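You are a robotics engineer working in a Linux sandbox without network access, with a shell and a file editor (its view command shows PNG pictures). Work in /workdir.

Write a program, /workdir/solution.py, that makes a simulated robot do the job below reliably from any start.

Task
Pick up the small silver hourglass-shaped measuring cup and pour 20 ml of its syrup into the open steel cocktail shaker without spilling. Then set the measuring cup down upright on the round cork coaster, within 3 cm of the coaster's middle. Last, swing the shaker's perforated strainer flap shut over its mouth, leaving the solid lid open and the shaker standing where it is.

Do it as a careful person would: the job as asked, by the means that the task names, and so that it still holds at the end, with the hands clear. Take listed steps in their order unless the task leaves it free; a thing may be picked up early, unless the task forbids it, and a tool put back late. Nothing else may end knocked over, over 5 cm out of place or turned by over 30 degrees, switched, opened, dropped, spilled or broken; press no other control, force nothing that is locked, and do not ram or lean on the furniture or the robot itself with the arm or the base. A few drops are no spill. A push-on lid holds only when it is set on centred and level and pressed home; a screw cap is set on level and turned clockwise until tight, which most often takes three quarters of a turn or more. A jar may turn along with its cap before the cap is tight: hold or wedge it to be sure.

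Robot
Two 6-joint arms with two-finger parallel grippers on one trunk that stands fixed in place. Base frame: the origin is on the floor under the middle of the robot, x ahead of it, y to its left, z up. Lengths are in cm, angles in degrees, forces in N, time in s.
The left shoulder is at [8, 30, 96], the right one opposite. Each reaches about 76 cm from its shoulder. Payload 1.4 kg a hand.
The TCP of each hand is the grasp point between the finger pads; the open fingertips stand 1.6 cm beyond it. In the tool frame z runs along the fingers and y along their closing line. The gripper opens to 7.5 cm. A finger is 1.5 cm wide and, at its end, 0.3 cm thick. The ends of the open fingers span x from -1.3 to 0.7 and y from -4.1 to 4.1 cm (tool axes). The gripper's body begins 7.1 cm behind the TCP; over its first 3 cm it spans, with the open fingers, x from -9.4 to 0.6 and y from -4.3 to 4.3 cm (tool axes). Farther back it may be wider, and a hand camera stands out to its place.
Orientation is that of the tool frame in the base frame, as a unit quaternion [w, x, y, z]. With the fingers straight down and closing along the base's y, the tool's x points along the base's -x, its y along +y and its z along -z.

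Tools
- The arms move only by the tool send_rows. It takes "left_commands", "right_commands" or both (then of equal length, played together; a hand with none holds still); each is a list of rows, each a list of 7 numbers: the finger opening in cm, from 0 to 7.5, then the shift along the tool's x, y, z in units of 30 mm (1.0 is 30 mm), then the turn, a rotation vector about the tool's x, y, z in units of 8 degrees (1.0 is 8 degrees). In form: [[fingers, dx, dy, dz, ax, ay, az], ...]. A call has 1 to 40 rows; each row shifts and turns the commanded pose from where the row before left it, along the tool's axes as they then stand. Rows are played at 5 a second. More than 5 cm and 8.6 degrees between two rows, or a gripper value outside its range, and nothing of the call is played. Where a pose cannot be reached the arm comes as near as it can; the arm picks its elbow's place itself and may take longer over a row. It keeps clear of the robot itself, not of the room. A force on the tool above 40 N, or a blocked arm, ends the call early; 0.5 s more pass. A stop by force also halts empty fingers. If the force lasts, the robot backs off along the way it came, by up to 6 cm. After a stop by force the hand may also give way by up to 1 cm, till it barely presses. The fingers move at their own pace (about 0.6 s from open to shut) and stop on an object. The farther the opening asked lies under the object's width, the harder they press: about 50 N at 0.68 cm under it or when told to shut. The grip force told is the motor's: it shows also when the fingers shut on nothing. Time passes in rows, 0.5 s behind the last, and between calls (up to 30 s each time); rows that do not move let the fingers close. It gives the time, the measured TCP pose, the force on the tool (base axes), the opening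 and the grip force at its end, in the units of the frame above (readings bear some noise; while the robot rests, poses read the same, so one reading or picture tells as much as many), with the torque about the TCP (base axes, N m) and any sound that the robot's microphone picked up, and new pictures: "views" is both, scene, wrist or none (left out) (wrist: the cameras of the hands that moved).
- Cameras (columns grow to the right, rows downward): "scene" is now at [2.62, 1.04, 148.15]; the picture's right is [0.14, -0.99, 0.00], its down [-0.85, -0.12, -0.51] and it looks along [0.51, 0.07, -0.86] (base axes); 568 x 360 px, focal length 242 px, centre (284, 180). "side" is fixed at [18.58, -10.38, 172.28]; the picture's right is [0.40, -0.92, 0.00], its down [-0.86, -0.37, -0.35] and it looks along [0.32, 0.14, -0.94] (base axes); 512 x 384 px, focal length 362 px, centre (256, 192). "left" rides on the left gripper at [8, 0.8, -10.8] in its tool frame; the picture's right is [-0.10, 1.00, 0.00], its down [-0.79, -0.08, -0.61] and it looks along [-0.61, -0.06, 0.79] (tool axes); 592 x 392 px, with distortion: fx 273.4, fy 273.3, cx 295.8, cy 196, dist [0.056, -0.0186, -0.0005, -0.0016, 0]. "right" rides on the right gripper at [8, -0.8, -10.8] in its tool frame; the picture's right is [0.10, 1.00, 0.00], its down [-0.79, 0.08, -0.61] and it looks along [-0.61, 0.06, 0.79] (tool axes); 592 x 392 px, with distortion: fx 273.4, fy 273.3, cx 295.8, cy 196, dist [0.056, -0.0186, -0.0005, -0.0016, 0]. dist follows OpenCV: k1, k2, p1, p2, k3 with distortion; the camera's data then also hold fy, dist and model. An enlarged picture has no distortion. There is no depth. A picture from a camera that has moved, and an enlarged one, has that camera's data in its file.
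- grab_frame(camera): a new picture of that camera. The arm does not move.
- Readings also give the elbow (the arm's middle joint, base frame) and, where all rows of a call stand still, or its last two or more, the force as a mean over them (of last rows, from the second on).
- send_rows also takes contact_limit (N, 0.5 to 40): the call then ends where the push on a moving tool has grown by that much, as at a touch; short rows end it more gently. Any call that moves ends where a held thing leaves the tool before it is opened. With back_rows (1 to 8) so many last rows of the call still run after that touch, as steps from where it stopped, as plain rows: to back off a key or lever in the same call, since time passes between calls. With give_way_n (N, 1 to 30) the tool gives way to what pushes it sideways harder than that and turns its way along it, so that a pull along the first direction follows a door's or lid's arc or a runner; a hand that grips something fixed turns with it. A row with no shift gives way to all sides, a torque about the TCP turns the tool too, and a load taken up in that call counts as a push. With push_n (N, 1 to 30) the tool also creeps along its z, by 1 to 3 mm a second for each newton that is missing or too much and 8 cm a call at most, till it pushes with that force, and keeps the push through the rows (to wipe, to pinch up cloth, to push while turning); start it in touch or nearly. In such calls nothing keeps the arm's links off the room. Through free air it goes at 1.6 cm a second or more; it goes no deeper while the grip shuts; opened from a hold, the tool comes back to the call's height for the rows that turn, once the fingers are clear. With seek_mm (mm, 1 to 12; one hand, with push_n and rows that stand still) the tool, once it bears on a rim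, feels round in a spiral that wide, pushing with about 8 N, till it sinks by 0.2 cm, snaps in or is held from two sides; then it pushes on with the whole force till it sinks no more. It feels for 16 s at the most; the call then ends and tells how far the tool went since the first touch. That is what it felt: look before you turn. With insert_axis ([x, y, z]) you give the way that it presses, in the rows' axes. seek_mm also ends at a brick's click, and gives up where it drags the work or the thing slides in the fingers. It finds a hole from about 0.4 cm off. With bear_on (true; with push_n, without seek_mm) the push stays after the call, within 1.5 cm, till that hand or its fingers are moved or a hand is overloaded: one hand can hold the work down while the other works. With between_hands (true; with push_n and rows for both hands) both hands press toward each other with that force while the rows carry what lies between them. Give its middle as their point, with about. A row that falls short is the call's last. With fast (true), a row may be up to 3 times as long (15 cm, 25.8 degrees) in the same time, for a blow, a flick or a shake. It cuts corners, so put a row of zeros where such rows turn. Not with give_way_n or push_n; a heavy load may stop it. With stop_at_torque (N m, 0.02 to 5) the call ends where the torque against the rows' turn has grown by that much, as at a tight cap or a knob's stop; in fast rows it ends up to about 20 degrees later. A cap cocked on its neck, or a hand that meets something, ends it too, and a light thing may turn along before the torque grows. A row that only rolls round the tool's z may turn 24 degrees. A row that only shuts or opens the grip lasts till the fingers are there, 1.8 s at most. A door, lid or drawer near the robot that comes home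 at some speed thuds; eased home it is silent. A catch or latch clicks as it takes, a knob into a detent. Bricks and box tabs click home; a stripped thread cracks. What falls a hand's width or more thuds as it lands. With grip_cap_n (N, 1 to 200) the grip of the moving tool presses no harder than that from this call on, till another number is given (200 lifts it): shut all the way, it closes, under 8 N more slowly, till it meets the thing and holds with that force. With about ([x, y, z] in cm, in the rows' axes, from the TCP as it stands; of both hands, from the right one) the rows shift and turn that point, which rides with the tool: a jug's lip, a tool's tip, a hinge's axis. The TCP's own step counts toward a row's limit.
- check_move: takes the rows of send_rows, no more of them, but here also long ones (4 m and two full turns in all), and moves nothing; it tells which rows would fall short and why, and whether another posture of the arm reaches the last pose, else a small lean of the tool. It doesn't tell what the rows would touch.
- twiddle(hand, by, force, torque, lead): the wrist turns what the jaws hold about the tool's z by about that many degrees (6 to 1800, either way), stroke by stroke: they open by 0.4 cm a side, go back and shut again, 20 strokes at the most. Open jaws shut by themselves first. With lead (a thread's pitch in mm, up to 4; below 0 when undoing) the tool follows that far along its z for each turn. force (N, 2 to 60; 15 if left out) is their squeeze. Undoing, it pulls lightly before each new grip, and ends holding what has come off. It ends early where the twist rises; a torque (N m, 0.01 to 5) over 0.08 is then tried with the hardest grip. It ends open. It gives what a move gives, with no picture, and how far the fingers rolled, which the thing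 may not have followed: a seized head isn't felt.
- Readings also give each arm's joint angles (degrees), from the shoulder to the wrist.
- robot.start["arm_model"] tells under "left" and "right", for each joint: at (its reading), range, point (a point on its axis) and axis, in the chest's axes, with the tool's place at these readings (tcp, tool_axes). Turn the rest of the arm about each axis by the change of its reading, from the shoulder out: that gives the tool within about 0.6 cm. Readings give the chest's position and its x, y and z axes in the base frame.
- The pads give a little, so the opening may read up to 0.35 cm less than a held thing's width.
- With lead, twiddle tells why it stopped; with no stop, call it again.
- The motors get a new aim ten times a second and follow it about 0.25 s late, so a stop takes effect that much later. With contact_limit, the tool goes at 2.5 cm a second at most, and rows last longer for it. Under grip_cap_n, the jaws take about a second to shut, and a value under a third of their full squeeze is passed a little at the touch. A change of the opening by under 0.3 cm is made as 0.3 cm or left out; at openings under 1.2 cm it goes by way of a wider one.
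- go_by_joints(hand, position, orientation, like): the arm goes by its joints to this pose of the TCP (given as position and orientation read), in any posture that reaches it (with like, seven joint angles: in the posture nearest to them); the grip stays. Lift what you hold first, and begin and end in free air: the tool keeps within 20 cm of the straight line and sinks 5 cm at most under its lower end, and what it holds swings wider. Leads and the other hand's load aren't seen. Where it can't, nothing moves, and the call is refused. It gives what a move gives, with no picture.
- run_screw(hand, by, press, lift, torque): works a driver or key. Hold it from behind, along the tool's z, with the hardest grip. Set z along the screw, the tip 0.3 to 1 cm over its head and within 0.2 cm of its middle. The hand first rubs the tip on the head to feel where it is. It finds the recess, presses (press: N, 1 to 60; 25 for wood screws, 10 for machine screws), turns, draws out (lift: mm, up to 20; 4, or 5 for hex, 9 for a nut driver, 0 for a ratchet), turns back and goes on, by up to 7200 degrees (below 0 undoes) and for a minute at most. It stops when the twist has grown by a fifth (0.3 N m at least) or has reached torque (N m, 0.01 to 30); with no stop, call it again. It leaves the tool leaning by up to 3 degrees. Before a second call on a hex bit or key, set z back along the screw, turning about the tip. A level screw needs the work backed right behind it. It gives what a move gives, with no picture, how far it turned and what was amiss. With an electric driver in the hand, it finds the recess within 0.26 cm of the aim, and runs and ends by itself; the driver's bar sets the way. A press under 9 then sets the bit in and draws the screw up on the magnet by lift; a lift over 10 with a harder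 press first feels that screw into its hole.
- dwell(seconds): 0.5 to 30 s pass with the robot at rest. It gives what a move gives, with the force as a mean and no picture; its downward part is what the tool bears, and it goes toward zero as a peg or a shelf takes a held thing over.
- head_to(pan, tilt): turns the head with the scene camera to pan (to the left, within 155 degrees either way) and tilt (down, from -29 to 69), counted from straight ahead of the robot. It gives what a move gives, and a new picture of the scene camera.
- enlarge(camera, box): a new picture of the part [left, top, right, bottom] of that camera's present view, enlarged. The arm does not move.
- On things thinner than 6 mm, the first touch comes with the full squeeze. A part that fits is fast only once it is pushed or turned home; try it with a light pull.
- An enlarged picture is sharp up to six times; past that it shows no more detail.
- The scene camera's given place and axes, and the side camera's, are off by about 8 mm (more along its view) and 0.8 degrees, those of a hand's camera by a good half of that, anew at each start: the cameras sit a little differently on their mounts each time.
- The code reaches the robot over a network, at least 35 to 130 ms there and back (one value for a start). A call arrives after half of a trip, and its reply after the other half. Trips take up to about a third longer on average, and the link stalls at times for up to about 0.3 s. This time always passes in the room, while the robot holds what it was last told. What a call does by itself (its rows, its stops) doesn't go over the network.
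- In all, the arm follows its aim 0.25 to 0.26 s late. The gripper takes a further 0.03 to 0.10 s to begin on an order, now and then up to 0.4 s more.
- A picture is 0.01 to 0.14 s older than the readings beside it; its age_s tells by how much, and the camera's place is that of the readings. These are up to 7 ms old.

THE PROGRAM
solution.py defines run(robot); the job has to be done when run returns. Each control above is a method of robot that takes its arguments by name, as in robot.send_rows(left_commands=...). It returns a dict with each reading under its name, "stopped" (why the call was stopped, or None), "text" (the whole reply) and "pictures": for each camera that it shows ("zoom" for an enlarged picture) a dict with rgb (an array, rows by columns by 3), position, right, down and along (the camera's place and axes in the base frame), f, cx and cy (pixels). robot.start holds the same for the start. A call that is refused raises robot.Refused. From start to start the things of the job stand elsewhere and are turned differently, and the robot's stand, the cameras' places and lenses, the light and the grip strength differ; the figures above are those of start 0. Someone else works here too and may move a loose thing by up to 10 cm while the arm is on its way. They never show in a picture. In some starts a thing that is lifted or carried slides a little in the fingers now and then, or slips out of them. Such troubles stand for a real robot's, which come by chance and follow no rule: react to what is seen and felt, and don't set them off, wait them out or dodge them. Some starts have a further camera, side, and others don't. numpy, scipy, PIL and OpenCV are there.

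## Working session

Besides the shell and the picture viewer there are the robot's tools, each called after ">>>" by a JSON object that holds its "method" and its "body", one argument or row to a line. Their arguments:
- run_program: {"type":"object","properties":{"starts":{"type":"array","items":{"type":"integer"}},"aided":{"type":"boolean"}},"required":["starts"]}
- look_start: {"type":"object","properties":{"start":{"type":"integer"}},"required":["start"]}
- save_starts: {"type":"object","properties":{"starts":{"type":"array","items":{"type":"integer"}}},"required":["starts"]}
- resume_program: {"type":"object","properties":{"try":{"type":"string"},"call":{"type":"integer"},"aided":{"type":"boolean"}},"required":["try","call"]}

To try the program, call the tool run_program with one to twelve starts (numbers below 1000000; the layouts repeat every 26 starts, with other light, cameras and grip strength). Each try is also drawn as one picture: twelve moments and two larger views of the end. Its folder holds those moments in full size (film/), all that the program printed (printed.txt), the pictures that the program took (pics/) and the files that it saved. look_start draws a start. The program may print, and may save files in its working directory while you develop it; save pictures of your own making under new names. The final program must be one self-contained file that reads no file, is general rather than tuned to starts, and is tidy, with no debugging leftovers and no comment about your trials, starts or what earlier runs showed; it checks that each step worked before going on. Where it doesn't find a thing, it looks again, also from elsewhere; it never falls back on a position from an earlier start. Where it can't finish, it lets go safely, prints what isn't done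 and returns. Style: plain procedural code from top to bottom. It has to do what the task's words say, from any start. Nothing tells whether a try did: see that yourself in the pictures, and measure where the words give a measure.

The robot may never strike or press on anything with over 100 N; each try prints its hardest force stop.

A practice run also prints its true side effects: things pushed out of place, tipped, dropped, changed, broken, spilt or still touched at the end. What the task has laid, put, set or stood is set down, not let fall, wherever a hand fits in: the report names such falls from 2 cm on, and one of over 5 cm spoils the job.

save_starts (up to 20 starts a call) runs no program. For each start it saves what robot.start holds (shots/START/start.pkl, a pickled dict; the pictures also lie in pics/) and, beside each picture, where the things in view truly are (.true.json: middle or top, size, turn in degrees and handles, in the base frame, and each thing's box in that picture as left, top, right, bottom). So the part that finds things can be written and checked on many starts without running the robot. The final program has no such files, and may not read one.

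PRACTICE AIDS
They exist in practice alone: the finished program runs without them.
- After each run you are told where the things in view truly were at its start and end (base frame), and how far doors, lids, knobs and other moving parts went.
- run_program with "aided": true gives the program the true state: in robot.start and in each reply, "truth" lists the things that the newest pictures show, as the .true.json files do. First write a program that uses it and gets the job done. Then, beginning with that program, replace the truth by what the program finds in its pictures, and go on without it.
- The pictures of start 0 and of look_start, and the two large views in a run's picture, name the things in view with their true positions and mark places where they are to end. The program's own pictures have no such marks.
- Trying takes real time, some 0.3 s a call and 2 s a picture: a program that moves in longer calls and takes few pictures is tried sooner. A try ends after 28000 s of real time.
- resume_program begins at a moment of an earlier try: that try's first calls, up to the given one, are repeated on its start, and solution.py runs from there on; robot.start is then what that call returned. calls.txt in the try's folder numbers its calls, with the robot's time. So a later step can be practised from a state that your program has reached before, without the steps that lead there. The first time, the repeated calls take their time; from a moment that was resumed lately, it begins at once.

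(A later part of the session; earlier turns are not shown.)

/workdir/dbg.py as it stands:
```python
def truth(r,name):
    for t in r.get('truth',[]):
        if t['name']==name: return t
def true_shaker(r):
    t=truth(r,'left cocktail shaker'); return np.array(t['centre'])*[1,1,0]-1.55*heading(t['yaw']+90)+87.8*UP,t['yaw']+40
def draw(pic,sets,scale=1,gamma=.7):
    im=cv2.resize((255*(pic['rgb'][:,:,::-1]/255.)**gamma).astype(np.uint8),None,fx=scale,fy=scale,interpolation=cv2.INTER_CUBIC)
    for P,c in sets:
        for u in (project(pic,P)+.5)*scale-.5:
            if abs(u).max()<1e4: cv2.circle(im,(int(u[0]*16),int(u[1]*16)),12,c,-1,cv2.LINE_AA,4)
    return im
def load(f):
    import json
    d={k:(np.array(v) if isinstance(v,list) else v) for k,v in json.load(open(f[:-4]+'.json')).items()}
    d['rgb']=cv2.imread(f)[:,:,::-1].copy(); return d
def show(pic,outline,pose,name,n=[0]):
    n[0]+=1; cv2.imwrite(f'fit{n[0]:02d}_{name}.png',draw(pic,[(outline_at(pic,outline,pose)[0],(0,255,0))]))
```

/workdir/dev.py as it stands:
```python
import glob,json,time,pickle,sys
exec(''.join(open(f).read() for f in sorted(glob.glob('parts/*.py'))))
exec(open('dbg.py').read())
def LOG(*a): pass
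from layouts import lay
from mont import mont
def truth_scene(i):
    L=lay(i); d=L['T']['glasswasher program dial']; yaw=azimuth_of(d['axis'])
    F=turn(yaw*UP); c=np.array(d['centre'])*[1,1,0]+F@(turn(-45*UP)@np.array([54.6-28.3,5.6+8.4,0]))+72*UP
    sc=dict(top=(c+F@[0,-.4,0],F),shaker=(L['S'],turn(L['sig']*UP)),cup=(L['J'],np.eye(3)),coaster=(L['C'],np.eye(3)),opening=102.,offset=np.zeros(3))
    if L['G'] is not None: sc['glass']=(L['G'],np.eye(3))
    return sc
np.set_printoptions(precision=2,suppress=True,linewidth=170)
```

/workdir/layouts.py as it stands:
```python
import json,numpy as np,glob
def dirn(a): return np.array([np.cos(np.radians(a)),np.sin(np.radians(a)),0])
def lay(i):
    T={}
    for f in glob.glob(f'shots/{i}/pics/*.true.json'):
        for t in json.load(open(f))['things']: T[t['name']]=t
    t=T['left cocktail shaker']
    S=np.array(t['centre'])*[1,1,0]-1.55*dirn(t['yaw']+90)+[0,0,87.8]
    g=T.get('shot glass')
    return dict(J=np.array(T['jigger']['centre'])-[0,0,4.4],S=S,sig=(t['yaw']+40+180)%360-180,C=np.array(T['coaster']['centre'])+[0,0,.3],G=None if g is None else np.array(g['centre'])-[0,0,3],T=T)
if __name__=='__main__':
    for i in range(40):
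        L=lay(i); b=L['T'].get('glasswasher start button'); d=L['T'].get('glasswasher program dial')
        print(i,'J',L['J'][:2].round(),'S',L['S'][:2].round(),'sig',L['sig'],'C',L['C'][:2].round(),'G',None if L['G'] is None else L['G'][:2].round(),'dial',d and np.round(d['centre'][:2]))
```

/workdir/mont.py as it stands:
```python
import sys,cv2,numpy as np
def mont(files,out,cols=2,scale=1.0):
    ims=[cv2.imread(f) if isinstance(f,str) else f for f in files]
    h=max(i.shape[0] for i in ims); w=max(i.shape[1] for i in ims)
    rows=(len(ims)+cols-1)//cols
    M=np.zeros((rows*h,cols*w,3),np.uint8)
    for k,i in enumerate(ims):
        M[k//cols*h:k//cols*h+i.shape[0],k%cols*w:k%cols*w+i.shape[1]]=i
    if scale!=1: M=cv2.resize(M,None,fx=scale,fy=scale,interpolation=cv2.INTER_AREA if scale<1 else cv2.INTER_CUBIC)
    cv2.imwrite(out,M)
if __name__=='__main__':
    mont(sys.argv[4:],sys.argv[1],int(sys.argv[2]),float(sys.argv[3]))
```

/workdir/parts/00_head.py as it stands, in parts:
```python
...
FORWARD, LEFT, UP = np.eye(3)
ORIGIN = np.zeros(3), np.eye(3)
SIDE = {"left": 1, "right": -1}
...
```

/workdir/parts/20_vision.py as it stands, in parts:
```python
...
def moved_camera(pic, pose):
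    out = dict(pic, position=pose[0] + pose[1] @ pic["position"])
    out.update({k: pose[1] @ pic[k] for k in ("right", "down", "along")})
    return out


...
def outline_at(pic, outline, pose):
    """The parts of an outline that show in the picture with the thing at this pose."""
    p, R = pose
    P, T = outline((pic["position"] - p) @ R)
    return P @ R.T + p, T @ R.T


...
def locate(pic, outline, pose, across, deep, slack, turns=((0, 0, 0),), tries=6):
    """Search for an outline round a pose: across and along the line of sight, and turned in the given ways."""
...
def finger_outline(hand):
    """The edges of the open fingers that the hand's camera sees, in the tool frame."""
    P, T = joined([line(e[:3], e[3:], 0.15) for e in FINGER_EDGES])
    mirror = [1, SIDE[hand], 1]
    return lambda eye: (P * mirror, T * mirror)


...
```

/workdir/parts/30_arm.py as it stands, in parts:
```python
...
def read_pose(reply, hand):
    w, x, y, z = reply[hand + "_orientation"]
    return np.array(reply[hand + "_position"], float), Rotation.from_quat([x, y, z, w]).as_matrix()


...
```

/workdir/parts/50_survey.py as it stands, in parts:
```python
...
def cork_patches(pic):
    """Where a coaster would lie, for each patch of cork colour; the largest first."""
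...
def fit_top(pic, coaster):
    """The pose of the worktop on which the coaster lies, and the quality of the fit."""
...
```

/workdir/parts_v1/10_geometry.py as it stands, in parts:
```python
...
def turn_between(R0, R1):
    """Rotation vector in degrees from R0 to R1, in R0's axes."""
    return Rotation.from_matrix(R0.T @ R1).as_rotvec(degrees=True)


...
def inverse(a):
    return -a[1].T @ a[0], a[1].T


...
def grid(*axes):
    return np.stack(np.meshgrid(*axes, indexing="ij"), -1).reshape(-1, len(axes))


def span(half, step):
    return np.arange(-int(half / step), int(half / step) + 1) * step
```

View /workdir/v/a.png

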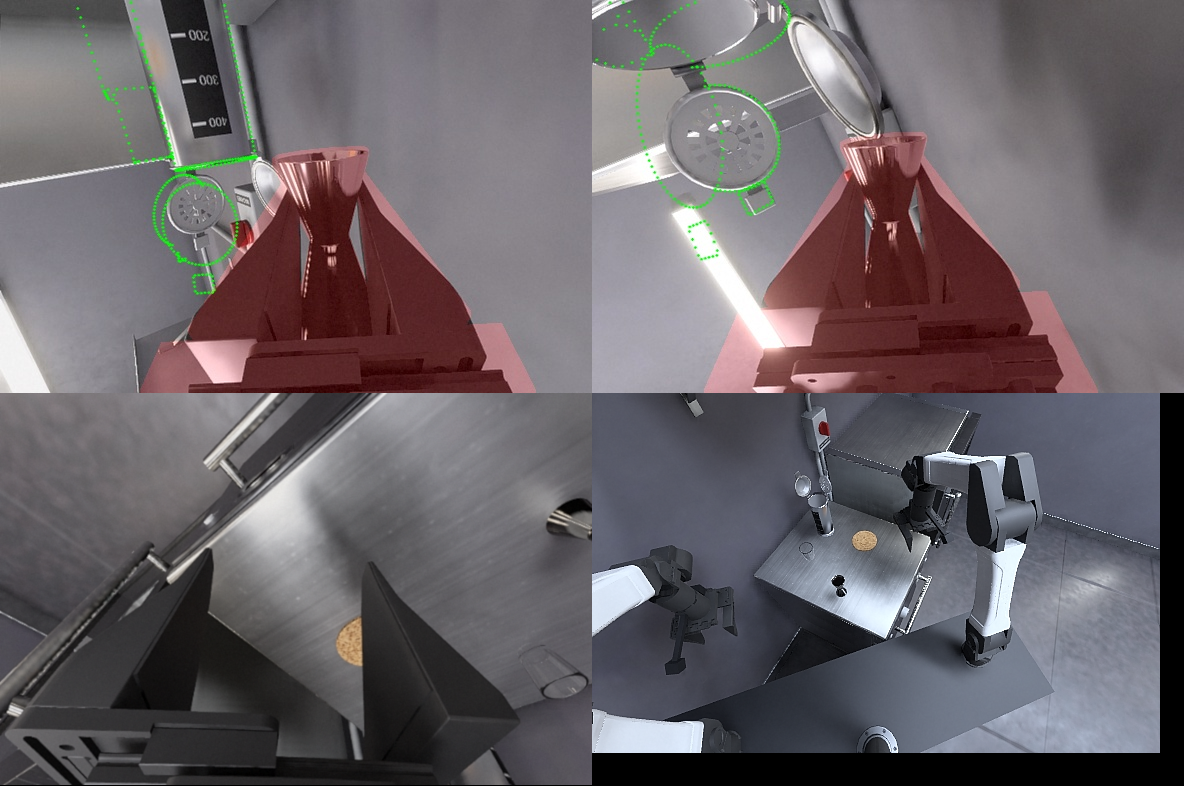

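```bash
cd /workdir && export OMP_NUM_THREADS=1; for s in 3 6 8 11 15 19 21 24; do echo "== $s"; grep " survey " runs/024_start$s/log.txt | head -4 | cut -d' ' -f3- | tr '\n' ';'; echo; echo -n " sv shaker: "; grep " survey shaker" runs/024_start$s/log.txt | awk '{print $NF}' | tr '\n' ' '; echo; grep " sight shaker" runs/024_start$s/log.txt | sed 's/.*shaker//; s/lean.*//' | tr '\n' ';'; echo; done
cat > t33.py <<'E'
from dev import *
import re
for d in sys.argv[1:]:
    s=int(d.split('start')[1]); sc=truth_scene(s%26)
    v=load(d+'/pics/003_scene.png'); z=load(d+'/pics/005_zoom.png')
    for place in cork_patches(v)[:1]:
        top,q=fit_top(v,place); t2,q2=locate(z,top_outline,top,2,3,[.01,.01,3])
        print(s,place-sc['coaster'][0],top[0]-sc['top'][0],'%.2f'%q,t2[0]-sc['top'][0],'%.2f'%q2)
        cv2.imwrite('v/top%d.png'%s,np.hstack([draw(v,[(outline_at(v,top_outline,top)[0],(0,255,0))]),draw(z,[(outline_at(z,top_outline,t2)[0],(0,255,0))])]))
E
python3 t33.py runs/024_start*
```

```text
== 3
shaker [57.23  5.84 87.8 ] 0.65;coaster [ 58.66 -14.99  72.6 ] 0.98;cup [35.56 -0.29 72.  ] 0.72;glass [51.37 24.22 72.  ] 0.79;
 sv shaker: 0.65 0.65 0.57 0.65 0.66 0.65 0.49 0.65 0.67 0.63 0.63 0.69 0.66 0.64 0.60 0.41 
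 [-0.05 -0.62  0.86] 0.75 ; [ 0.48  0.19 -0.74] 0.71 ; [-0.47  0.19  0.03] 0.76 ; [ 0.03 -0.1  -0.07] 0.74 ; [ 0.45 -0.24 -0.4 ] 0.69 ; [-0.32 -0.39  0.16] 0.64 ; [-0.11 -0.   -0.03] 0.61 ;
== 6
shaker [64.57 -9.28 87.8 ] 0.67;coaster [37.57 -3.93 72.6 ] 0.80;cup [46.66 26.55 72.  ] 0.69;glass [71.19 13.79 72.  ] 0.70;
 sv shaker: 0.67 0.68 0.69 0.45 0.67 0.70 0.70 0.71 0.70 0.70 0.70 0.57 0.69 
 [-1.26 -0.72  2.15] 0.70 ; [ 0.57  0.28 -0.76] 0.58 ; [-0.04  0.02 -0.08] 0.64 ; [ 0.2  -0.07 -0.04] 0.59 ; [ 0.28 -0.06 -0.1 ] 0.58 ; [-0.09  0.22 -0.69] 0.64 ; [0.25 0.79 0.49] 0.65 ;
== 8
shaker [71.67  5.33 87.8 ] 0.64;coaster [ 56.95 -13.88  72.6 ] 0.98;cup [35.62  5.08 72.  ] 0.73;glass [36.94  5.12 72.  ] 0.34;
 sv shaker: 0.64 0.65 0.54 0.33 0.20 0.65 0.64 0.64 0.62 0.63 0.62 0.62 0.60 0.50 0.62 0.21 0.20 0.61 0.49 0.34 0.31 0.47 0.53 0.54 0.50 0.56 0.26 0.44 0.55 0.52 0.56 0.49 0.59 0.54 
 [-0.29 -0.19 -0.2 ] 0.58 ; [ 0.61 -0.09  0.4 ] 0.57 ; [-0.34  0.02  0.1 ] 0.57 ; [ 0.34  0.18 -0.17] 0.41 ; [-0.01  0.   -0.09] 0.35 ; [-0.5  -0.08 -0.09] 0.60 ; [ 0.46 -0.31  1.06] 0.45 ; [-1.38  3.62  3.29] 0.31 ; [0.5  0.28 0.93] 0.43 ; [0.9  1.45 0.97] 0.33 ; [-0.71 -1.16 -0.09] 0.29 ; [ 0.37  0.87 -0.5 ] 0.38 ; [ 0.   -1.29 -0.59] 0.38 ; [0.93 1.08 0.22] 0.38 ; [-1.52 -1.23  0.33] 0.28 ; [ 0.84 -1.11 -0.05] 0.59 ; [ 0.18  0.62 -0.25] 0.57 ;
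== 11
shaker [68.44  8.48 87.8 ] 0.48;coaster [66.98 -8.1  72.6 ] 0.97;cup [46.41  1.79 72.  ] 0.70;glass [62.23 26.75 72.  ] 0.69;
 sv shaker: 0.48 0.47 0.49 0.49 0.48 0.47 0.23 0.22 0.51 0.52 0.50 0.46 0.21 0.54 0.63 0.52 0.51 0.50 
 [-0.81  0.29  0.26] 0.63 ; [0.74 0.04 0.05] 0.31 ; [-0.37 -0.26  0.2 ] 0.56 ; [ 0.22  0.59 -0.19] 0.43 ; [-0.03 -0.04  0.02] 0.35 ; [-0.15 -0.11  1.34] 0.64 ; [-0.16 -0.07 -0.32] 0.62 ;
== 15
shaker [66.11 12.13 87.8 ] 0.73;coaster [68.51 -7.23 72.6 ] 0.90;cup [44.74 10.   72.  ] 0.76;glass [46.31 10.11 72.  ] 0.28;
 sv shaker: 0.73 0.73 0.71 0.14 0.15 0.72 0.72 0.74 0.65 0.73 0.72 0.73 0.72 0.72 
 [-1.12  0.41 -0.32] 0.68 ; [ 0.93 -0.48  0.61] 0.65 ; [-0.59 -0.65  0.08] 0.45 ; [ 0.48  0.84 -0.12] 0.41 ; [ 0.06 -0.38  0.02] 0.38 ; [-0.35 -0.51  1.71] 0.54 ; [ 0.1  -0.09 -0.37] 0.33 ;
== 19
shaker [57.83 15.16 87.8 ] 0.57;coaster [ 59.56 -14.6   72.6 ] 0.96;cup [38.82 13.82 72.  ] 0.71;glass [61.22 26.76 72.  ] 0.77;
 sv shaker: 0.57 0.57 0.35 0.25 0.25 0.57 0.57 0.58 0.52 0.59 0.56 0.58 0.51 0.51 
 [ 0.01 -0.25 -0.32] 0.55 ; [0.33 0.04 0.19] 0.36 ; [0.05 0.24 0.02] 0.56 ; [ 0.09  0.52 -0.17] 0.39 ; [-0.06 -0.34  0.04] 0.34 ; [-0.79 -0.02  0.96] 0.60 ; [0.18 0.16 0.01] 0.58 ;
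== 21
shaker [46.24  2.72 87.8 ] 0.68;coaster [ 54.8  -23.15  72.6 ] 0.94;cup [32.34  1.92 72.  ] 0.66;glass [53.95 18.92 72.  ] 0.72;
 sv shaker: 0.68 0.68 0.49 0.15 0.14 0.53 0.69 0.68 0.68 0.69 0.61 0.63 
 [-0.26  0.23  1.18] 0.68 ; [ 0.25  0.39 -0.83] 0.60 ; [-0.09 -0.07 -0.18] 0.62 ; [ 0.07  0.08 -0.1 ] 0.50 ; [-0.28 -0.4   0.06] 0.53 ; [-0.   -0.06  0.76] 0.73 ; [ 0.45 -0.71  0.31] 0.72 ;
== 24
shaker [63.67 -3.45 87.8 ] 0.38;coaster [ 54.3  -15.62  72.6 ] 0.55;cup [36.98 -2.14 72.  ] 0.69;glass [53.98  4.93 72.  ] 0.42;
 sv shaker: 0.38 0.38 0.36 0.39 0.38 0.38 0.37 0.39 0.39 
 [3.82 0.53 0.03] 0.45 ; [ 2.39 -1.29 -0.25] 0.27 ;Traceback (most recent call last):
  File "/workdir/t33.py", line 5, in <module>
    v=load(d+'/pics/003_scene.png'); z=load(d+'/pics/005_zoom.png')
  File "<string>", line 14, in load
FileNotFoundError: [Errno 2] No such file or directory: 'runs/024_start11/pics/003_scene.json'
```

```bash
cd /workdir && export OMP_NUM_THREADS=1; for s in 3 6 8 11 15 19 21 24; do ls runs/024_start$s/pics | grep png | sed -n '4,9p' | tr '\n' ' '; echo; done; head -8 runs/024_start24/calls.txt | cut -c1-150
cat > t33.py <<'E'
from dev import *
for d in sys.argv[1:]:
    s=int(d.split('start')[1]); sc=truth_scene(s%26)
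    fs=sorted(glob.glob(d+'/pics/*png')); k=[i for i,f in enumerate(fs) if 'zoom' in f][0]
    v=load(fs[k-2]); z=load(fs[k])
    for place in cork_patches(v)[:1]:
        top,q=fit_top(v,place); t2,q2=locate(z,top_outline,top,2,3,[.01,.01,3])
        print(s,place-sc['coaster'][0],top[0]-sc['top'][0],'%.2f'%q,t2[0]-sc['top'][0],'%.2f'%q2)
        cv2.imwrite('v/top%d.png'%s,np.hstack([draw(v,[(outline_at(v,top_outline,top)[0],(0,255,0))]),draw(z,[(outline_at(z,top_outline,t2)[0],(0,255,0))])]))
E
python3 t33.py runs/024_start*
```

```text
000_side.png 003_scene.png 004_scene.png 005_zoom.png 006_zoom.png 007_zoom.png 
000_side.png 003_scene.png 004_scene.png 005_zoom.png 006_zoom.png 007_zoom.png 
000_side.png 003_scene.png 004_scene.png 005_zoom.png 006_zoom.png 007_zoom.png 
000_side.png 004_scene.png 005_scene.png 006_zoom.png 007_zoom.png 008_zoom.png 
000_side.png 004_scene.png 005_scene.png 006_zoom.png 007_zoom.png 008_zoom.png 
000_side.png 004_scene.png 005_scene.png 006_zoom.png 007_zoom.png 008_zoom.png 
000_side.png 004_scene.png 005_scene.png 006_zoom.png 007_zoom.png 008_zoom.png 
000_side.png 003_scene.png 004_scene.png 005_zoom.png 006_zoom.png 007_zoom.png 
1 2.5 s send_rows
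2 4.7 s send_rows
3 5.7 s head_to
4 7.5 s head_to
5 7.6 s enlarge
6 7.7 s enlarge
7 7.9 s enlarge
8 8.6 s enlarge
11 [-2.81  0.46  2.59] [ 0.09  0.47 -0.52] 0.75 [-0.09  0.17 -0.85] 0.67
15 [-0.86 -0.13  4.09] [ 1.71 -0.37  1.33] 0.79 [1.76 0.18 1.26] 0.75
19 [-1.18  2.27  2.37] [ 1.01  1.78 -1.03] 0.82 [ 0.93  1.85 -1.15] 0.79
21 [-1.68  0.96  2.45] [-0.1   0.41 -0.44] 0.82 [ 0.17  0.28 -0.05] 0.78
24 [-5.6   1.9   6.74] [-4.29 -1.34  5.42] 0.64 [-4.25 -1.51  5.29] 0.60
3 [-2.91  1.08  2.21] [-0.69  0.58 -1.14] 0.78 [-0.61  0.57 -1.3 ] 0.74
6 [ 1.35  0.15 -1.81] [ 0.68 -0.22  0.45] 0.79 [ 0.97 -0.27 -0.06] 0.78
8 [-1.09  0.51  0.23] [ 0.78  0.17 -2.38] 0.79 [ 0.69  0.1  -2.44] 0.75
```

View /workdir/v/top24.png

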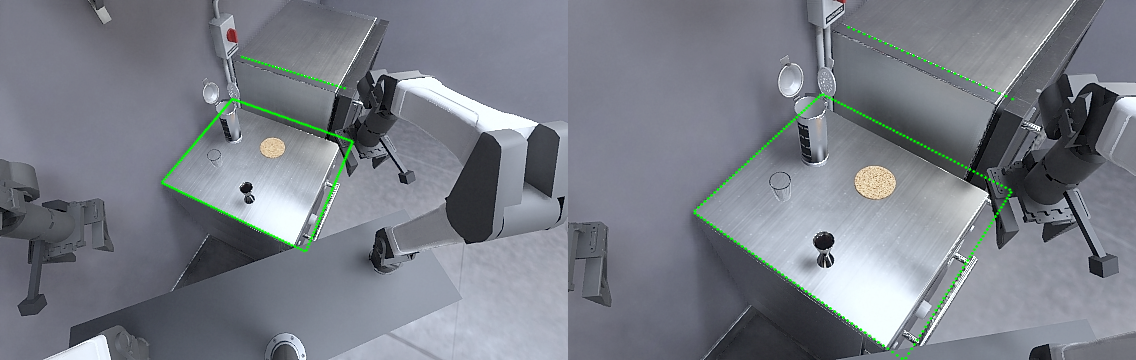

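```bash
cd /workdir && grep -v "true cup\| survey " runs/024_start8/log.txt | grep -n "TROUBLE\| push \| carry \|opening\| edge\| pour " | cut -c1-260
```

```text
24:45 pour 0.68 [ 8.67 90.   12.   11.   10.   10.   11.   12.   13.  ]
57:92 edge 1.72 [48.24 16.42 72.7 ]
81:124 carry right 1.60 9 2.20 20 20
97:160 TROUBLE the right arm didn't get through: it fell short
101:169 carry right 1.45 8 2.20 20 20
118:197 TROUBLE the cup has gone from before the fingers
120:200 TROUBLE the right arm didn't get through: it fell short
123:205 carry left 1.45 8 2.20 -50 -50
167:274 opening 102.00 0.53 lean [-0.02  0.45] #41
172:290 push left 2.33 0.00 [0.57 0.57 0.66 0.41 0.47 0.52 0.46 0.57 0.6  0.68 0.66 0.58 0.58] ['6324', '6324', '6324', '6434', '7444', '8354', '9364', '9364', '9364', '9364', '9364']
187:321 TROUBLE the left arm didn't get through: it fell short
189:326 TROUBLE the left arm didn't get through: it fell short
192:330 opening 65.00 0.44 lean [0.04 0.12] #44
197:346 push right 1.76 0.00 [0.22 0.22 0.47 0.8  0.84 0.75 0.75 0.7  0.7 ] ['5054', '5154', '5254', '5354', '5354', '5354', '5354']
213:373 TROUBLE the right arm didn't get through: stopped in row 6 (right hand): the arm was blocked; the commanded pose is now the measured one
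217:382 opening 33.00 0.41 lean [0.16 0.98] #47
221:392 push right 0.35 0.00 [0.91 0.91 0.94 0.86 0.83 0.73 0.73] ['5161', '5261', '5361', '5361', '5361']
232:410 TROUBLE the right arm didn't get through: stopped in row 3 (right hand): the arm was blocked; the commanded pose is now the measured one
236:418 opening 33.00 0.40 lean [-0.64  0.71] #50
240:427 push right 0.41 0.00 [0.68 0.86 0.89 0.76 0.76 0.68 0.68] ['6161', '6261', '6261', '6361', '6361']
252:448 TROUBLE the right arm didn't get through: stopped in row 3 (right hand): the arm was blocked; the commanded pose is now the measured one
256:456 opening 20.00 0.37 lean [ 0.23 -0.04] #53
260:465 push right 0.44 0.00 [0.45 0.8  0.65 0.48 0.48] ['6261', '6261', '6261']
280:496 opening 11.00 0.32 lean [-2.39 -6.32] #56
284:503 push right 0.12 0.00 [0.87 0.87 0.77 0.67 0.67] ['6260', '6260', '6260']
305:537 opening 3.00 0.23 lean [-10.25  -4.49] #59
```

```bash
cd /workdir && grep -v "true cup\| survey " runs/024_start8/log.txt | sed -n '81,124p;165,232p' | cut -c1-175
```

```text
124 carry right 1.60 9 2.20 20 20
124 route 0.74 3 [41.05 13.07 83.6 ] z[ 0.81  0.3  -0.5 ]
133 rows r 24 [41.32 13.19 84.32] F [-0.3 -0.7  2.7] w 7.50 q [ 58.  41.   0. 100. -15. 122.  22.] 
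133 sight cup [-3.5  -1.36  0.75] 0.52 lean [ 1.9  -2.15] #24
143 rows r 5 [41.96 12.87 82.88] F [-2.4 -4.6  2.7] w 7.50 q [ 57.  43.   0. 100. -17. 119.  22.] 
144 rows r 2 [42.   12.78 82.43] F [-2.4 -3.6  1.4] w 7.50 q [ 57.  43.   0. 100. -17. 119.  23.] 
144 sight cup [-0.18  1.18 -0.87] 0.41 lean [ 0.29 -3.14] #25
147 rows r 8 [45.88 15.75 81.33] F [ 0.3 -0.1  0. ] w 7.50 q [ 55.  53.   0.  87. -17. 118.  21.] 
148 rows r 2 [45.87 15.66 81.11] F [-1.4 -2.   1.6] w 7.50 q [ 55.  53.   0.  87. -16. 118.  21.] 
148 sight cup [ 1.11 -0.19 -1.55] 0.59 lean [-1.08 -4.16] #26
150 rows r 9 [47.16 15.76 77.94] F [-3.  -3.7  3.8] w 7.50 q [ 54.  59.   0.  86. -25. 118.  20.] 
152 rows r 3 [47.14 15.92 77.84] F [-4.  -4.2  6.6] w 7.49 q [ 54.  59.   0.  86. -26. 118.  20.] 
153 rows r 3 [47.12 15.94 77.84] F [-1.1 -0.9  4.7] w 7.50 q [ 54.  59.   0.  86. -26. 118.  20.] 
154 rows r 3 [47.08 15.79 77.86] F [1.7 2.9 2.2] w 7.50 q [ 54.  59.   0.  87. -27. 117.  20.] 
155 rows r 2 [47.03 15.49 77.83] F [2.3 4.2 0.7] w 7.50 q [ 54.  58.   0.  88. -27. 117.  20.] 
160 rows r 8 [46.63 15.83 77.76] F [0.1 1.5 2. ] w 0.00 q [ 54.  58.   0.  88. -27. 116.  21.] 
160 TROUBLE the right arm didn't get through: it fell short
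164 rows r 15 [37.16 10.44 80.63] F [ 2.6  3.  -1.5] w 0.00 q [ 61.  40.   0. 108. -14. 124.  25.] 
164 route 0.68 3 [ 28. -34.  95.] z[ 0.17  0.   -0.98]
169 rows r 23 [ 27.43 -33.95  98.27] F [-2.6  0.5 -2.6] w 0.00 q [ -5. -10.   0. 112.  69.  95.  -6.] 
169 carry right 1.45 8 2.20 20 20
173 rows r 4 [ 27.47 -33.92  98.29] F [-2.1 -0.4 -1.3] w 7.50 q [ -6. -10.   0. 112.  70.  95.  -6.] 
173 route 0.35 1 [40.27 12.09 81.94] z[ 0.81  0.3  -0.5 ]
178 rows r 20 [39.96 10.19 80.33] F [-1.  -4.9  1.1] w 7.50 q [ 58.  43.   0. 104. -14. 124.  22.] 
178 sight cup [3.11 1.77 1.2 ] 0.46 lean [-0.97 -4.18] #27
186 rows r 10 [47.05 12.86 79.2 ] F [-3.6 -4.4  1.1] w 7.50 q [ 53.  54.   0.  88. -16. 118.  18.] 
187 rows r 4 [47.49 14.07 79.99] F [-3.1 -4.4  1.1] w 7.50 q [ 53.  54.   0.  87. -17. 117.  18.] 
188 rows r 3 [47.71 14.43 80.44] F [-2.9 -4.5  2. ] w 7.50 q [ 53.  54.   0.  86. -18. 117.  18.] 
190 rows r 2 [47.55 14.59 80.47] F [-1.  -1.7  1.5] w 7.50 q [ 53.  54.   0.  86. -18. 117.  18.] 
190 rows r 2 [47.54 14.59 80.47] F [-1.  -2.3  0. ] w 7.50 q [ 53.  54.   0.  86. -18. 117.  18.] 
190 sight cup [ 0.35  0.18 -1.33] 0.46 lean [-2.04 -4.53] #28
193 rows r 8 [51.53 16.57 78.87] F [-3.8 -3.2  1.6] w 7.50 q [ 51.  64.   0.  72. -16. 116.  16.] 
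194 rows r 2 [51.77 16.51 78.81] F [-5.3 -5.5  1.7] w 7.50 q [ 51.  65.   0.  71. -15. 115.  16.] 
195 rows r 2 [51.92 16.45 78.85] F [-5.9 -4.1  2.3] w 7.50 q [ 51.  65.   0.  71. -15. 115.  16.] 
196 rows r 2 [51.92 16.47 78.83] F [-1.3 -2.9  0.8] w 7.50 q [ 51.  65.   0.  70. -15. 115.  16.] 
197 rows r 2 [51.92 16.47 78.8 ] F [-4.5 -4.2  2.2] w 7.50 q [ 51.  65.   0.  70. -15. 115.  16.] 
197 sight cup [0.82 1.21 0.95] 0.15 lean [-1.57 -4.78] #29
197 TROUBLE the cup has gone from before the fingers
200 rows r 12 [43.52 12.85 79.74] F [ 3.2  3.7 -2.9] w 7.50 q [ 56.  49.   0.  98. -24. 120.  19.] 
200 TROUBLE the right arm didn't get through: it fell short
200 route 0.77 3 [ 28. -34.  95.] z[ 0.17  0.   -0.98]
205 rows r 23 [ 27.57 -33.91  94.86] F [-2.5  2.  -2.2] w 7.50 q [-10. -12.   0. 121.  60.  87. -10.] 
205 carry left 1.45 8 2.20 -50 -50
205 route 1.00 1 [46.43 21.6  81.81] z[ 0.56 -0.66 -0.5 ]
269 route 0.77 1 [28. 34. 95.] z[ 0.17  0.   -0.98]
274 rows l 20 [28.   33.51 94.69] F [-0.3 -0.2 -1. ] w 7.50 q [ -9. -10.   0. 120.  60.  88.  -8.] 
274 opening 102.00 0.53 lean [-0.02  0.45] #41
285 rows l 6 [28.01 33.58 94.76] F [ 0.9  0.4 -1.3] w 0.00 q [ -9. -10.   0. 120.  60.  88.  -9.] 
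285 route 0.93 1 [58.59 -3.27 94.21] z[ 0.84 -0.33 -0.44]
290 rows l 20 [58.49 -3.24 94.42] F [-5.2  4.4  0.3] w 0.00 q [ 33.  38.   0.  84.  -5. 100.  30.] 
290 sight shaker [-0.5  -0.08 -0.09] 0.60 lean [-1.47  3.89] #42
290 push left 2.33 0.00 [0.57 0.57 0.66 0.41 0.47 0.52 0.46 0.57 0.6  0.68 0.66 0.58 0.58] ['6324', '6324', '6324', '6434', '7444', '8354', '9364', '9364', '9364', '9364', '93
290 route 0.63 3 [69.36 13.97 97.86] z[ 0.86 -0.34 -0.37]
303 rows l 18 [68.99 13.97 98.14] F [-5.8  1.5  0.4] w 0.00 q [10. 43.  0. 71. -2. 80. 21.] 
304 rows l 2 [69.33 13.97 97.88] F [-8.2  2.   0. ] w 0.00 q [10. 44.  0. 70. -2. 80. 21.] 
304 sight shaker [ 0.46 -0.31  1.06] 0.45 lean [-1.64  5.01] #43
308 rows l 11 [75.45 11.75 96.52] F [-13.4   3.   -2.5] w 0.00 q [11. 67.  0. 30. 15. 79. 21.] 
309 rows l 2 [75.23 11.6  94.98] F [14.4 -2.4  1. ] w 0.00 q [11. 67.  0. 33. 13. 79. 22.] 
310 rows l 3 [75.13 11.55 96.42] F [17.5 -3.2  1.5] w 0.00 q [11. 66.  0. 34. 13. 78. 22.] 
312 rows l 6 [74.46 10.16 96.41] F [ 9.6 -2.3  1.9] w 0.00 q [12. 64.  0. 37. 11. 80. 22.] 
314 rows l 5 [73.4   9.47 96.67] F [ 9.9 -2.5  0.5] w 0.00 q [13. 60.  0. 44.  8. 81. 22.] 
315 rows l 2 [73.44  9.42 97.13] F [-3.2  1.  -1.9] w 0.00 q [14. 60.  0. 43.  9. 82. 22.] 
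316 rows l 5 [72.55  8.71 97.23] F [ 8.8 -0.8  0. ] w 0.00 q [15. 57.  0. 48.  7. 82. 23.] 
318 rows l 8 [71.46  7.06 99.41] F [-7.4  3.3 -2.1] w 0.00 q [18. 61.  0. 31. 24. 85. -1.] 
320 rows l 4 [71.68  6.87 99.3 ] F [-0.2  0.2  2.2] w 0.00 q [18. 61.  0. 31. 23. 86. -1.] 
321 rows l 4 [71.93  7.01 99.2 ] F [-1.1 -0.1  2.6] w 0.00 q [18. 61.  0. 32. 22. 86. -1.] 
321 TROUBLE the left arm didn't get through: it fell short
326 rows l 19 [69.02 14.12 94.46] F [ 8.8 -1.4 -0.8] w 0.00 q [10. 48.  0. 66.  6. 79. 21.] 
326 TROUBLE the left arm didn't get through: it fell short
326 route 0.48 1 [28. 34. 95.] z[ 0.17  0.   -0.98]
330 rows l 19 [28.34 34.46 95.27] F [-0.7  0.3 -0.6] w 0.00 q [-11. -10.   0. 119.  60.  87. -11.] 
330 opening 65.00 0.44 lean [0.04 0.12] #44
340 rows r 6 [ 27.67 -33.91  94.97] F [ 1.4 -0.8  1. ] w 0.00 q [-10. -12.   0. 121.  60.  87. -10.] 
340 route 0.89 1 [ 58.46  14.48 100.33] z[ 0.78  0.51 -0.36]
346 rows r 23 [ 58.16  14.03 102.25] F [-7.7 -7.  -1.8] w 0.00 q [38. 46.  0. 61.  2. 95. 52.] 
346 sight shaker [-1.38  3.62  3.29] 0.31 lean [-3.28 -4.93] #45
346 push right 1.76 0.00 [0.22 0.22 0.47 0.8  0.84 0.75 0.75 0.7  0.7 ] ['5054', '5154', '5254', '5354', '5354', '5354', '5354']
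346 route 0.49 3 [ 65.51  11.6  106.18] z[ 0.93  0.36 -0.12]
354 rows r 9 [ 64.92  11.6  107.32] F [-9.  -6.3 -2.6] w 0.00 q [ 36.  53.   0.  50.  -6. 104.  52.] 
355 rows r 3 [ 65.33  11.57 107.01] F [-8.8 -5.1 -2. ] w 0.00 q [ 36.  54.   0.  48.  -6. 104.  52.] 
356 rows r 3 [ 65.37  11.63 106.53] F [-8.7 -6.4 -0.8] w 0.00 q [ 36.  54.   0.  48.  -5. 104.  52.] 
356 sight shaker [0.5  0.28 0.93] 0.43 lean [-6.45 -4.66] #46
360 rows r 10 [ 69.63   9.88 103.86] F [-14.2  -8.2  -1.7] w 0.00 q [ 33.  64.   0.  37.  -8. 104.  50.] 
361 rows r 2 [ 69.84   9.89 103.42] F [-19.9 -12.4  -4.2] w 0.00 q [ 33.  65.   0.  36.  -7. 104.  50.] 
363 rows r 6 [ 70.28   9.58 101.26] F [10.2  7.7  1.4] w 0.00 q [ 32.  66.   0.  38. -10. 104.  50.] 
364 rows r 3 [ 69.94   9.35 101.13] F [8.2 6.7 0.3] w 0.00 q [ 32.  65.   0.  41. -11. 103.  50.] 
365 rows r 3 [ 69.97   9.21 101.25] F [11.7  8.5  0.4] w 0.00 q [ 32.  64.   0.  42. -11. 103.  50.] 
366 rows r 2 [ 70.1    9.03 101.74] F [9.1 5.5 0.9] w 0.00 q [ 32.  64.   0.  42. -12. 103.  50.] 
368 rows r 6 [ 69.04   7.82 101.3 ] F [ 7.8  4.3 -0.3] w 0.00 q [ 31.  59.   0.  49. -10. 103.  50.] 
369 rows r 2 [ 68.84   7.9  101.14] F [8.2 4.  0. ] w 0.00 q [ 31.  59.   0.  50. -10. 103.  51.] 
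371 rows r 6 [ 67.78   7.22 100.24] F [7.9 4.7 0.1] w 0.00 q [ 31.  56.   0.  53.  -6. 103.  52.] 
373 rows r 6 [66.73  6.69 98.21] F [-0.1  0.4  0. ] w 0.00 q [ 31.  56.   0.  53.   2. 102.  53.] stopped in row 6 (right hand): the arm was blocked; the commanded pose is now
373 TROUBLE the right arm didn't get through: stopped in row 6 (right hand): the arm was blocked; the commanded pose is now the measured one
376 rows r 15 [ 65.61  11.74 106.4 ] F [10.2  6.9  1.5] w 0.00 q [ 36.  55.   0.  49.  -8. 108.  50.] 
376 route 0.43 3 [ 28. -34.  95.] z[ 0.17  0.   -0.98]
382 rows r 24 [ 28.27 -33.76  95.42] F [1.2 0.9 1.4] w 0.00 q [-10. -10.   0. 119.  61.  88.  -9.] 
382 opening 33.00 0.41 lean [0.16 0.98] #47
382 route 0.78 1 [ 56.06  13.53 112.24] z[ 0.9   0.35 -0.28]
392 rows r 23 [ 56.07  13.05 112.94] F [-4.2 -5.5 -2.9] w 0.00 q [ 42.  36.   0.  60.  10. 110.  80.] 
392 sight shaker [0.9  1.45 0.97] 0.33 lean [-4.61 -3.9 ] #48
392 push right 0.35 0.00 [0.91 0.91 0.94 0.86 0.83 0.73 0.73] ['5161', '5261', '5361', '5361', '5361']
392 route 0.82 3 [ 65.29   7.43 105.63] z[ 0.91  0.36 -0.19]
400 rows r 11 [ 65.13   7.1  106.08] F [-0.6 -0.8  0.2] w 0.00 q [ 31.  46.   0.  65. -10.  99.  77.] 
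401 rows r 2 [ 65.4    7.28 106.12] F [-6.6 -4.4 -1.1] w 0.00 q [31. 46.  0. 63. -9. 99. 77.] 
402 rows r 2 [ 65.35   7.42 105.94] F [-3.1 -1.2  0.7] w 0.00 q [31. 47.  0. 63. -9. 99. 77.] 
402 sight shaker [-0.71 -1.16 -0.09] 0.29 lean [-5.58 -4.95] #49
405 rows r 10 [ 67.91   8.07 100.66] F [-7.3 -4.3  0.9] w 0.00 q [ 30.  56.   0.  58. -14.  99.  77.] 
406 rows r 2 [ 68.09   7.7  100.28] F [ 2.8  1.8 -0.2] w 0.00 q [ 30.  56.   0.  59. -15.  99.  77.] 
407 rows r 2 [ 68.1    7.66 100.25] F [6.3 3.8 0.3] w 0.00 q [ 30.  56.   0.  59. -15.  99.  77.] 
408 rows r 3 [ 68.04   7.46 100.08] F [ 3.3  3.4 -0.8] w 0.00 q [ 30.  56.   0.  60. -16.  99.  77.] 
410 rows r 3 [ 67.96   7.55 100.09] F [ 0.8  0.9 -0.2] w 0.00 q [ 30.  56.   0.  60. -15.  99.  78.] stopped in row 3 (right hand): the arm was blocked; the commanded pose is 
410 TROUBLE the right arm didn't get through: stopped in row 3 (right hand): the arm was blocked; the commanded pose is now the measured one
```

View /workdir/runs/024_start8/film.png

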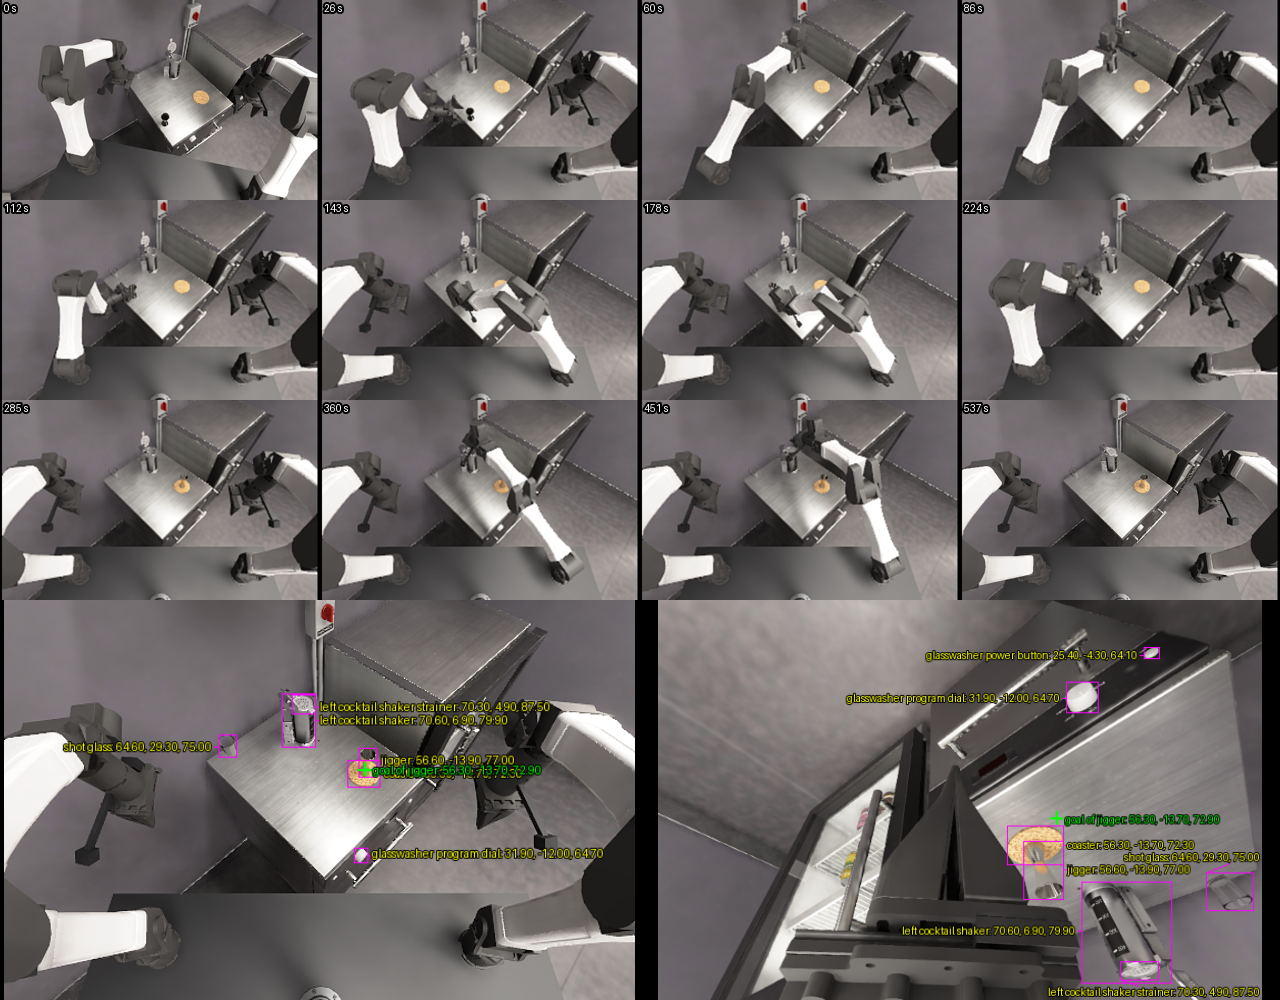

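```bash
cd /workdir && export OMP_NUM_THREADS=1; cat > t34.py <<'E'
from dev import *
class R: pass
for d in sys.argv[1:]:
    out=[]
    for hand in SIDE:
        pic=load(d+'/pics/000_%s.png'%hand)
        s=int(d.split('start')[1]); st=pickle.load(open('shots/%d/start.pkl'%s,'rb'))
        pose=read_pose(st,hand); view=moved_camera(st['pictures'][hand],inverse(pose))
        seat,q=locate(dict(view), finger_outline(hand), ORIGIN, 1.6, 3.0, [0.3] * 3)
        print(s,hand,seat[0],turn_between(np.eye(3),seat[1]),'%.2f'%q,end=' | ')
        out.append(draw(view,[(outline_at(view,finger_outline(hand),seat)[0],(0,255,0))]))
    print(); cv2.imwrite('v/seat%d.png'%s,np.hstack(out))
E
python3 t34.py runs/024_start*; python3 mont.py v/a.png 3 0.75 runs/024_start8/fit2[4-9]*jpg runs/024_start8/fit4[569]*jpg
```

```text
11 left [-0.07  0.09  0.01] [ 0.08  0.02 -0.12] 0.95 | 11 right [ 0.21 -0.1   0.74] [ 0.19  0.13 -0.16] 0.75 | 
15 left [ 0.68  0.6  -1.39] [-0.25  0.16  0.04] 0.91 | 15 right [-0.23  0.01  0.54] [ 0.26 -0.12 -0.24] 0.87 | 
19 left [-0.1  -0.19  0.15] [-0.01 -0.05 -0.03] 0.84 | 19 right [ 0.18 -0.47 -0.17] [ 0.07 -0.01  0.11] 0.81 | 
21 left [ 0.33 -0.06 -0.45] [ 0.43 -0.19  0.1 ] 0.92 | 21 right [-0.49  0.26  0.31] [ 0.06  0.07 -0.13] 0.85 | 
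24 left [-0.1   0.07  0.05] [ 0.22  0.04 -0.01] 0.92 | 24 right [ 0.65 -0.26 -0.71] [ 0.27  0.17 -0.03] 0.81 | 
3 left [-0.95 -0.06  1.92] [-0.17 -0.05  0.18] 0.82 | 3 right [ 0.24  0.3  -0.36] [-0.01 -0.03  0.09] 0.69 | 
6 left [ 0.41  0.13 -0.33] [-0.07 -0.1   0.38] 0.84 | 6 right [-0.34  0.13 -0.1 ] [-0.11  0.05  0.06] 0.70 | 
8 left [ 0.04 -0.25 -0.07] [ 0.04 -0.04  0.1 ] 0.94 | 8 right [-0.32 -0.33  0.54] [-0.01  0.08  0.09] 0.77 | 
```

View /workdir/v/a.png

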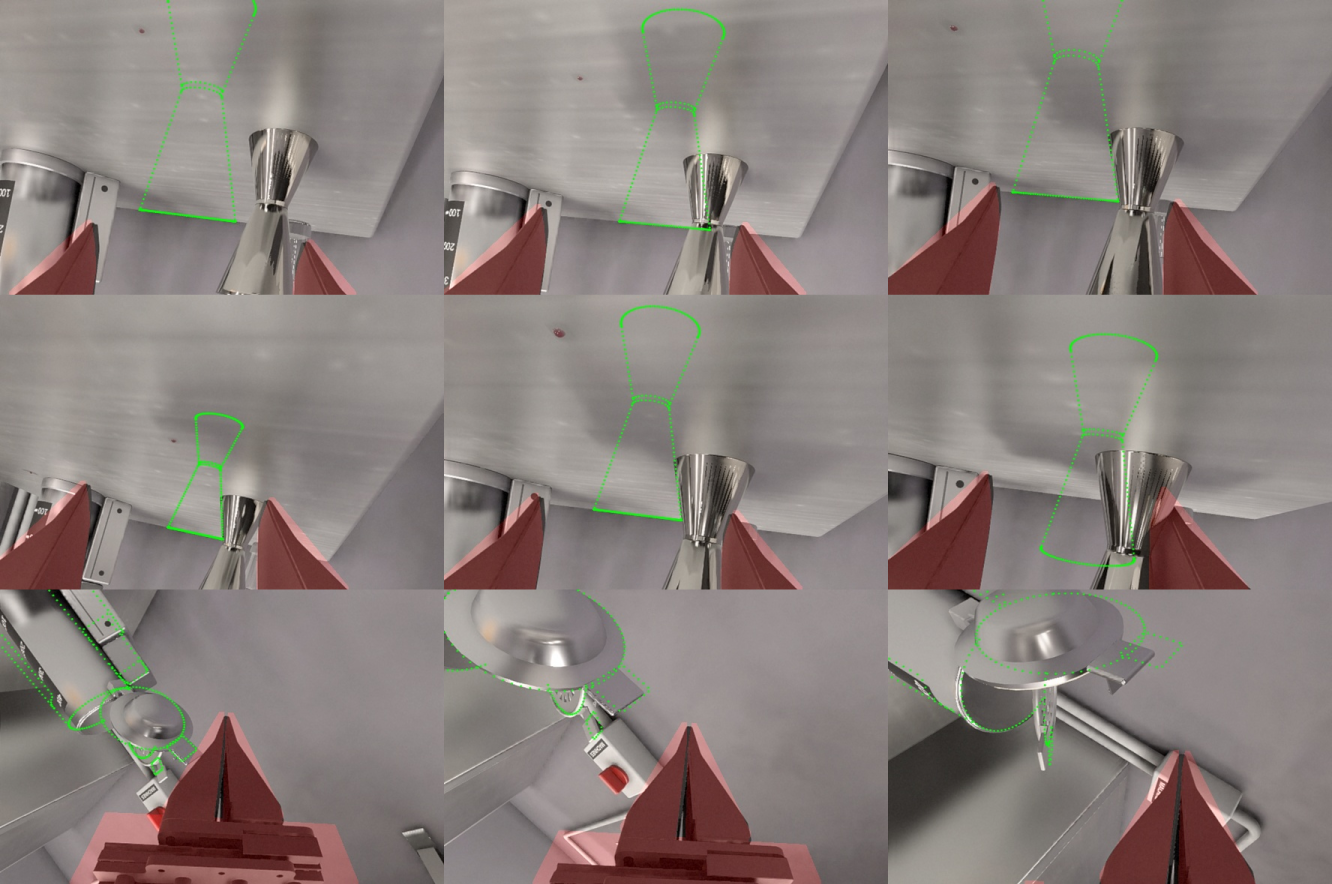

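```bash
cd /workdir && export OMP_NUM_THREADS=1; cat > t35.py <<'E'
from dev import *
import gzip
out=[]
for f in sys.argv[1:]:
    pic,pose,prior,tr,t=pickle.load(gzip.open(f))
    j=tr['jigger']; c=np.array(j['centre'])-4.4*UP
    print(f,'prior',prior[0][0],'true',c,'fit',pose[0],'tcp',prior[3][0])
    leans=grid(*[span(8,4)]*2)@[pic['right'],pic['along']]
    p,q=locate(pic,cup_outline,(c,np.eye(3)),2.5,2.5,[4,4,.01],leans,12)
    print('   ',p[0],np.degrees(p[1][:2,2]),q)
    out.append(draw(pic,[(outline_at(pic,cup_outline,p)[0],(0,255,0)),(outline_at(pic,cup_outline,prior[0])[0],(0,0,255))]))
cv2.imwrite('v/a.png',np.hstack(out))
E
python3 t35.py runs/024_start8/sight2[47].pkl.gz
```

```text
runs/024_start8/sight24.pkl.gz prior [49.13 16.01 72.7 ] true [49.5 16.1 72. ] fit [45.63 14.65 73.45] tcp [41.32 13.19 84.32]
    [47.37 15.99 73.44] [ 1.92 -2.12] 0.43694462672162365
runs/024_start8/sight27.pkl.gz prior [48.35 15.03 71.04] true [51.2 15.5 72. ] fit [51.47 16.8  72.24] tcp [39.96 10.19 80.33]
    [53.69 16.52 72.26] [-1.01 -4.16] 0.4753015325110416
```

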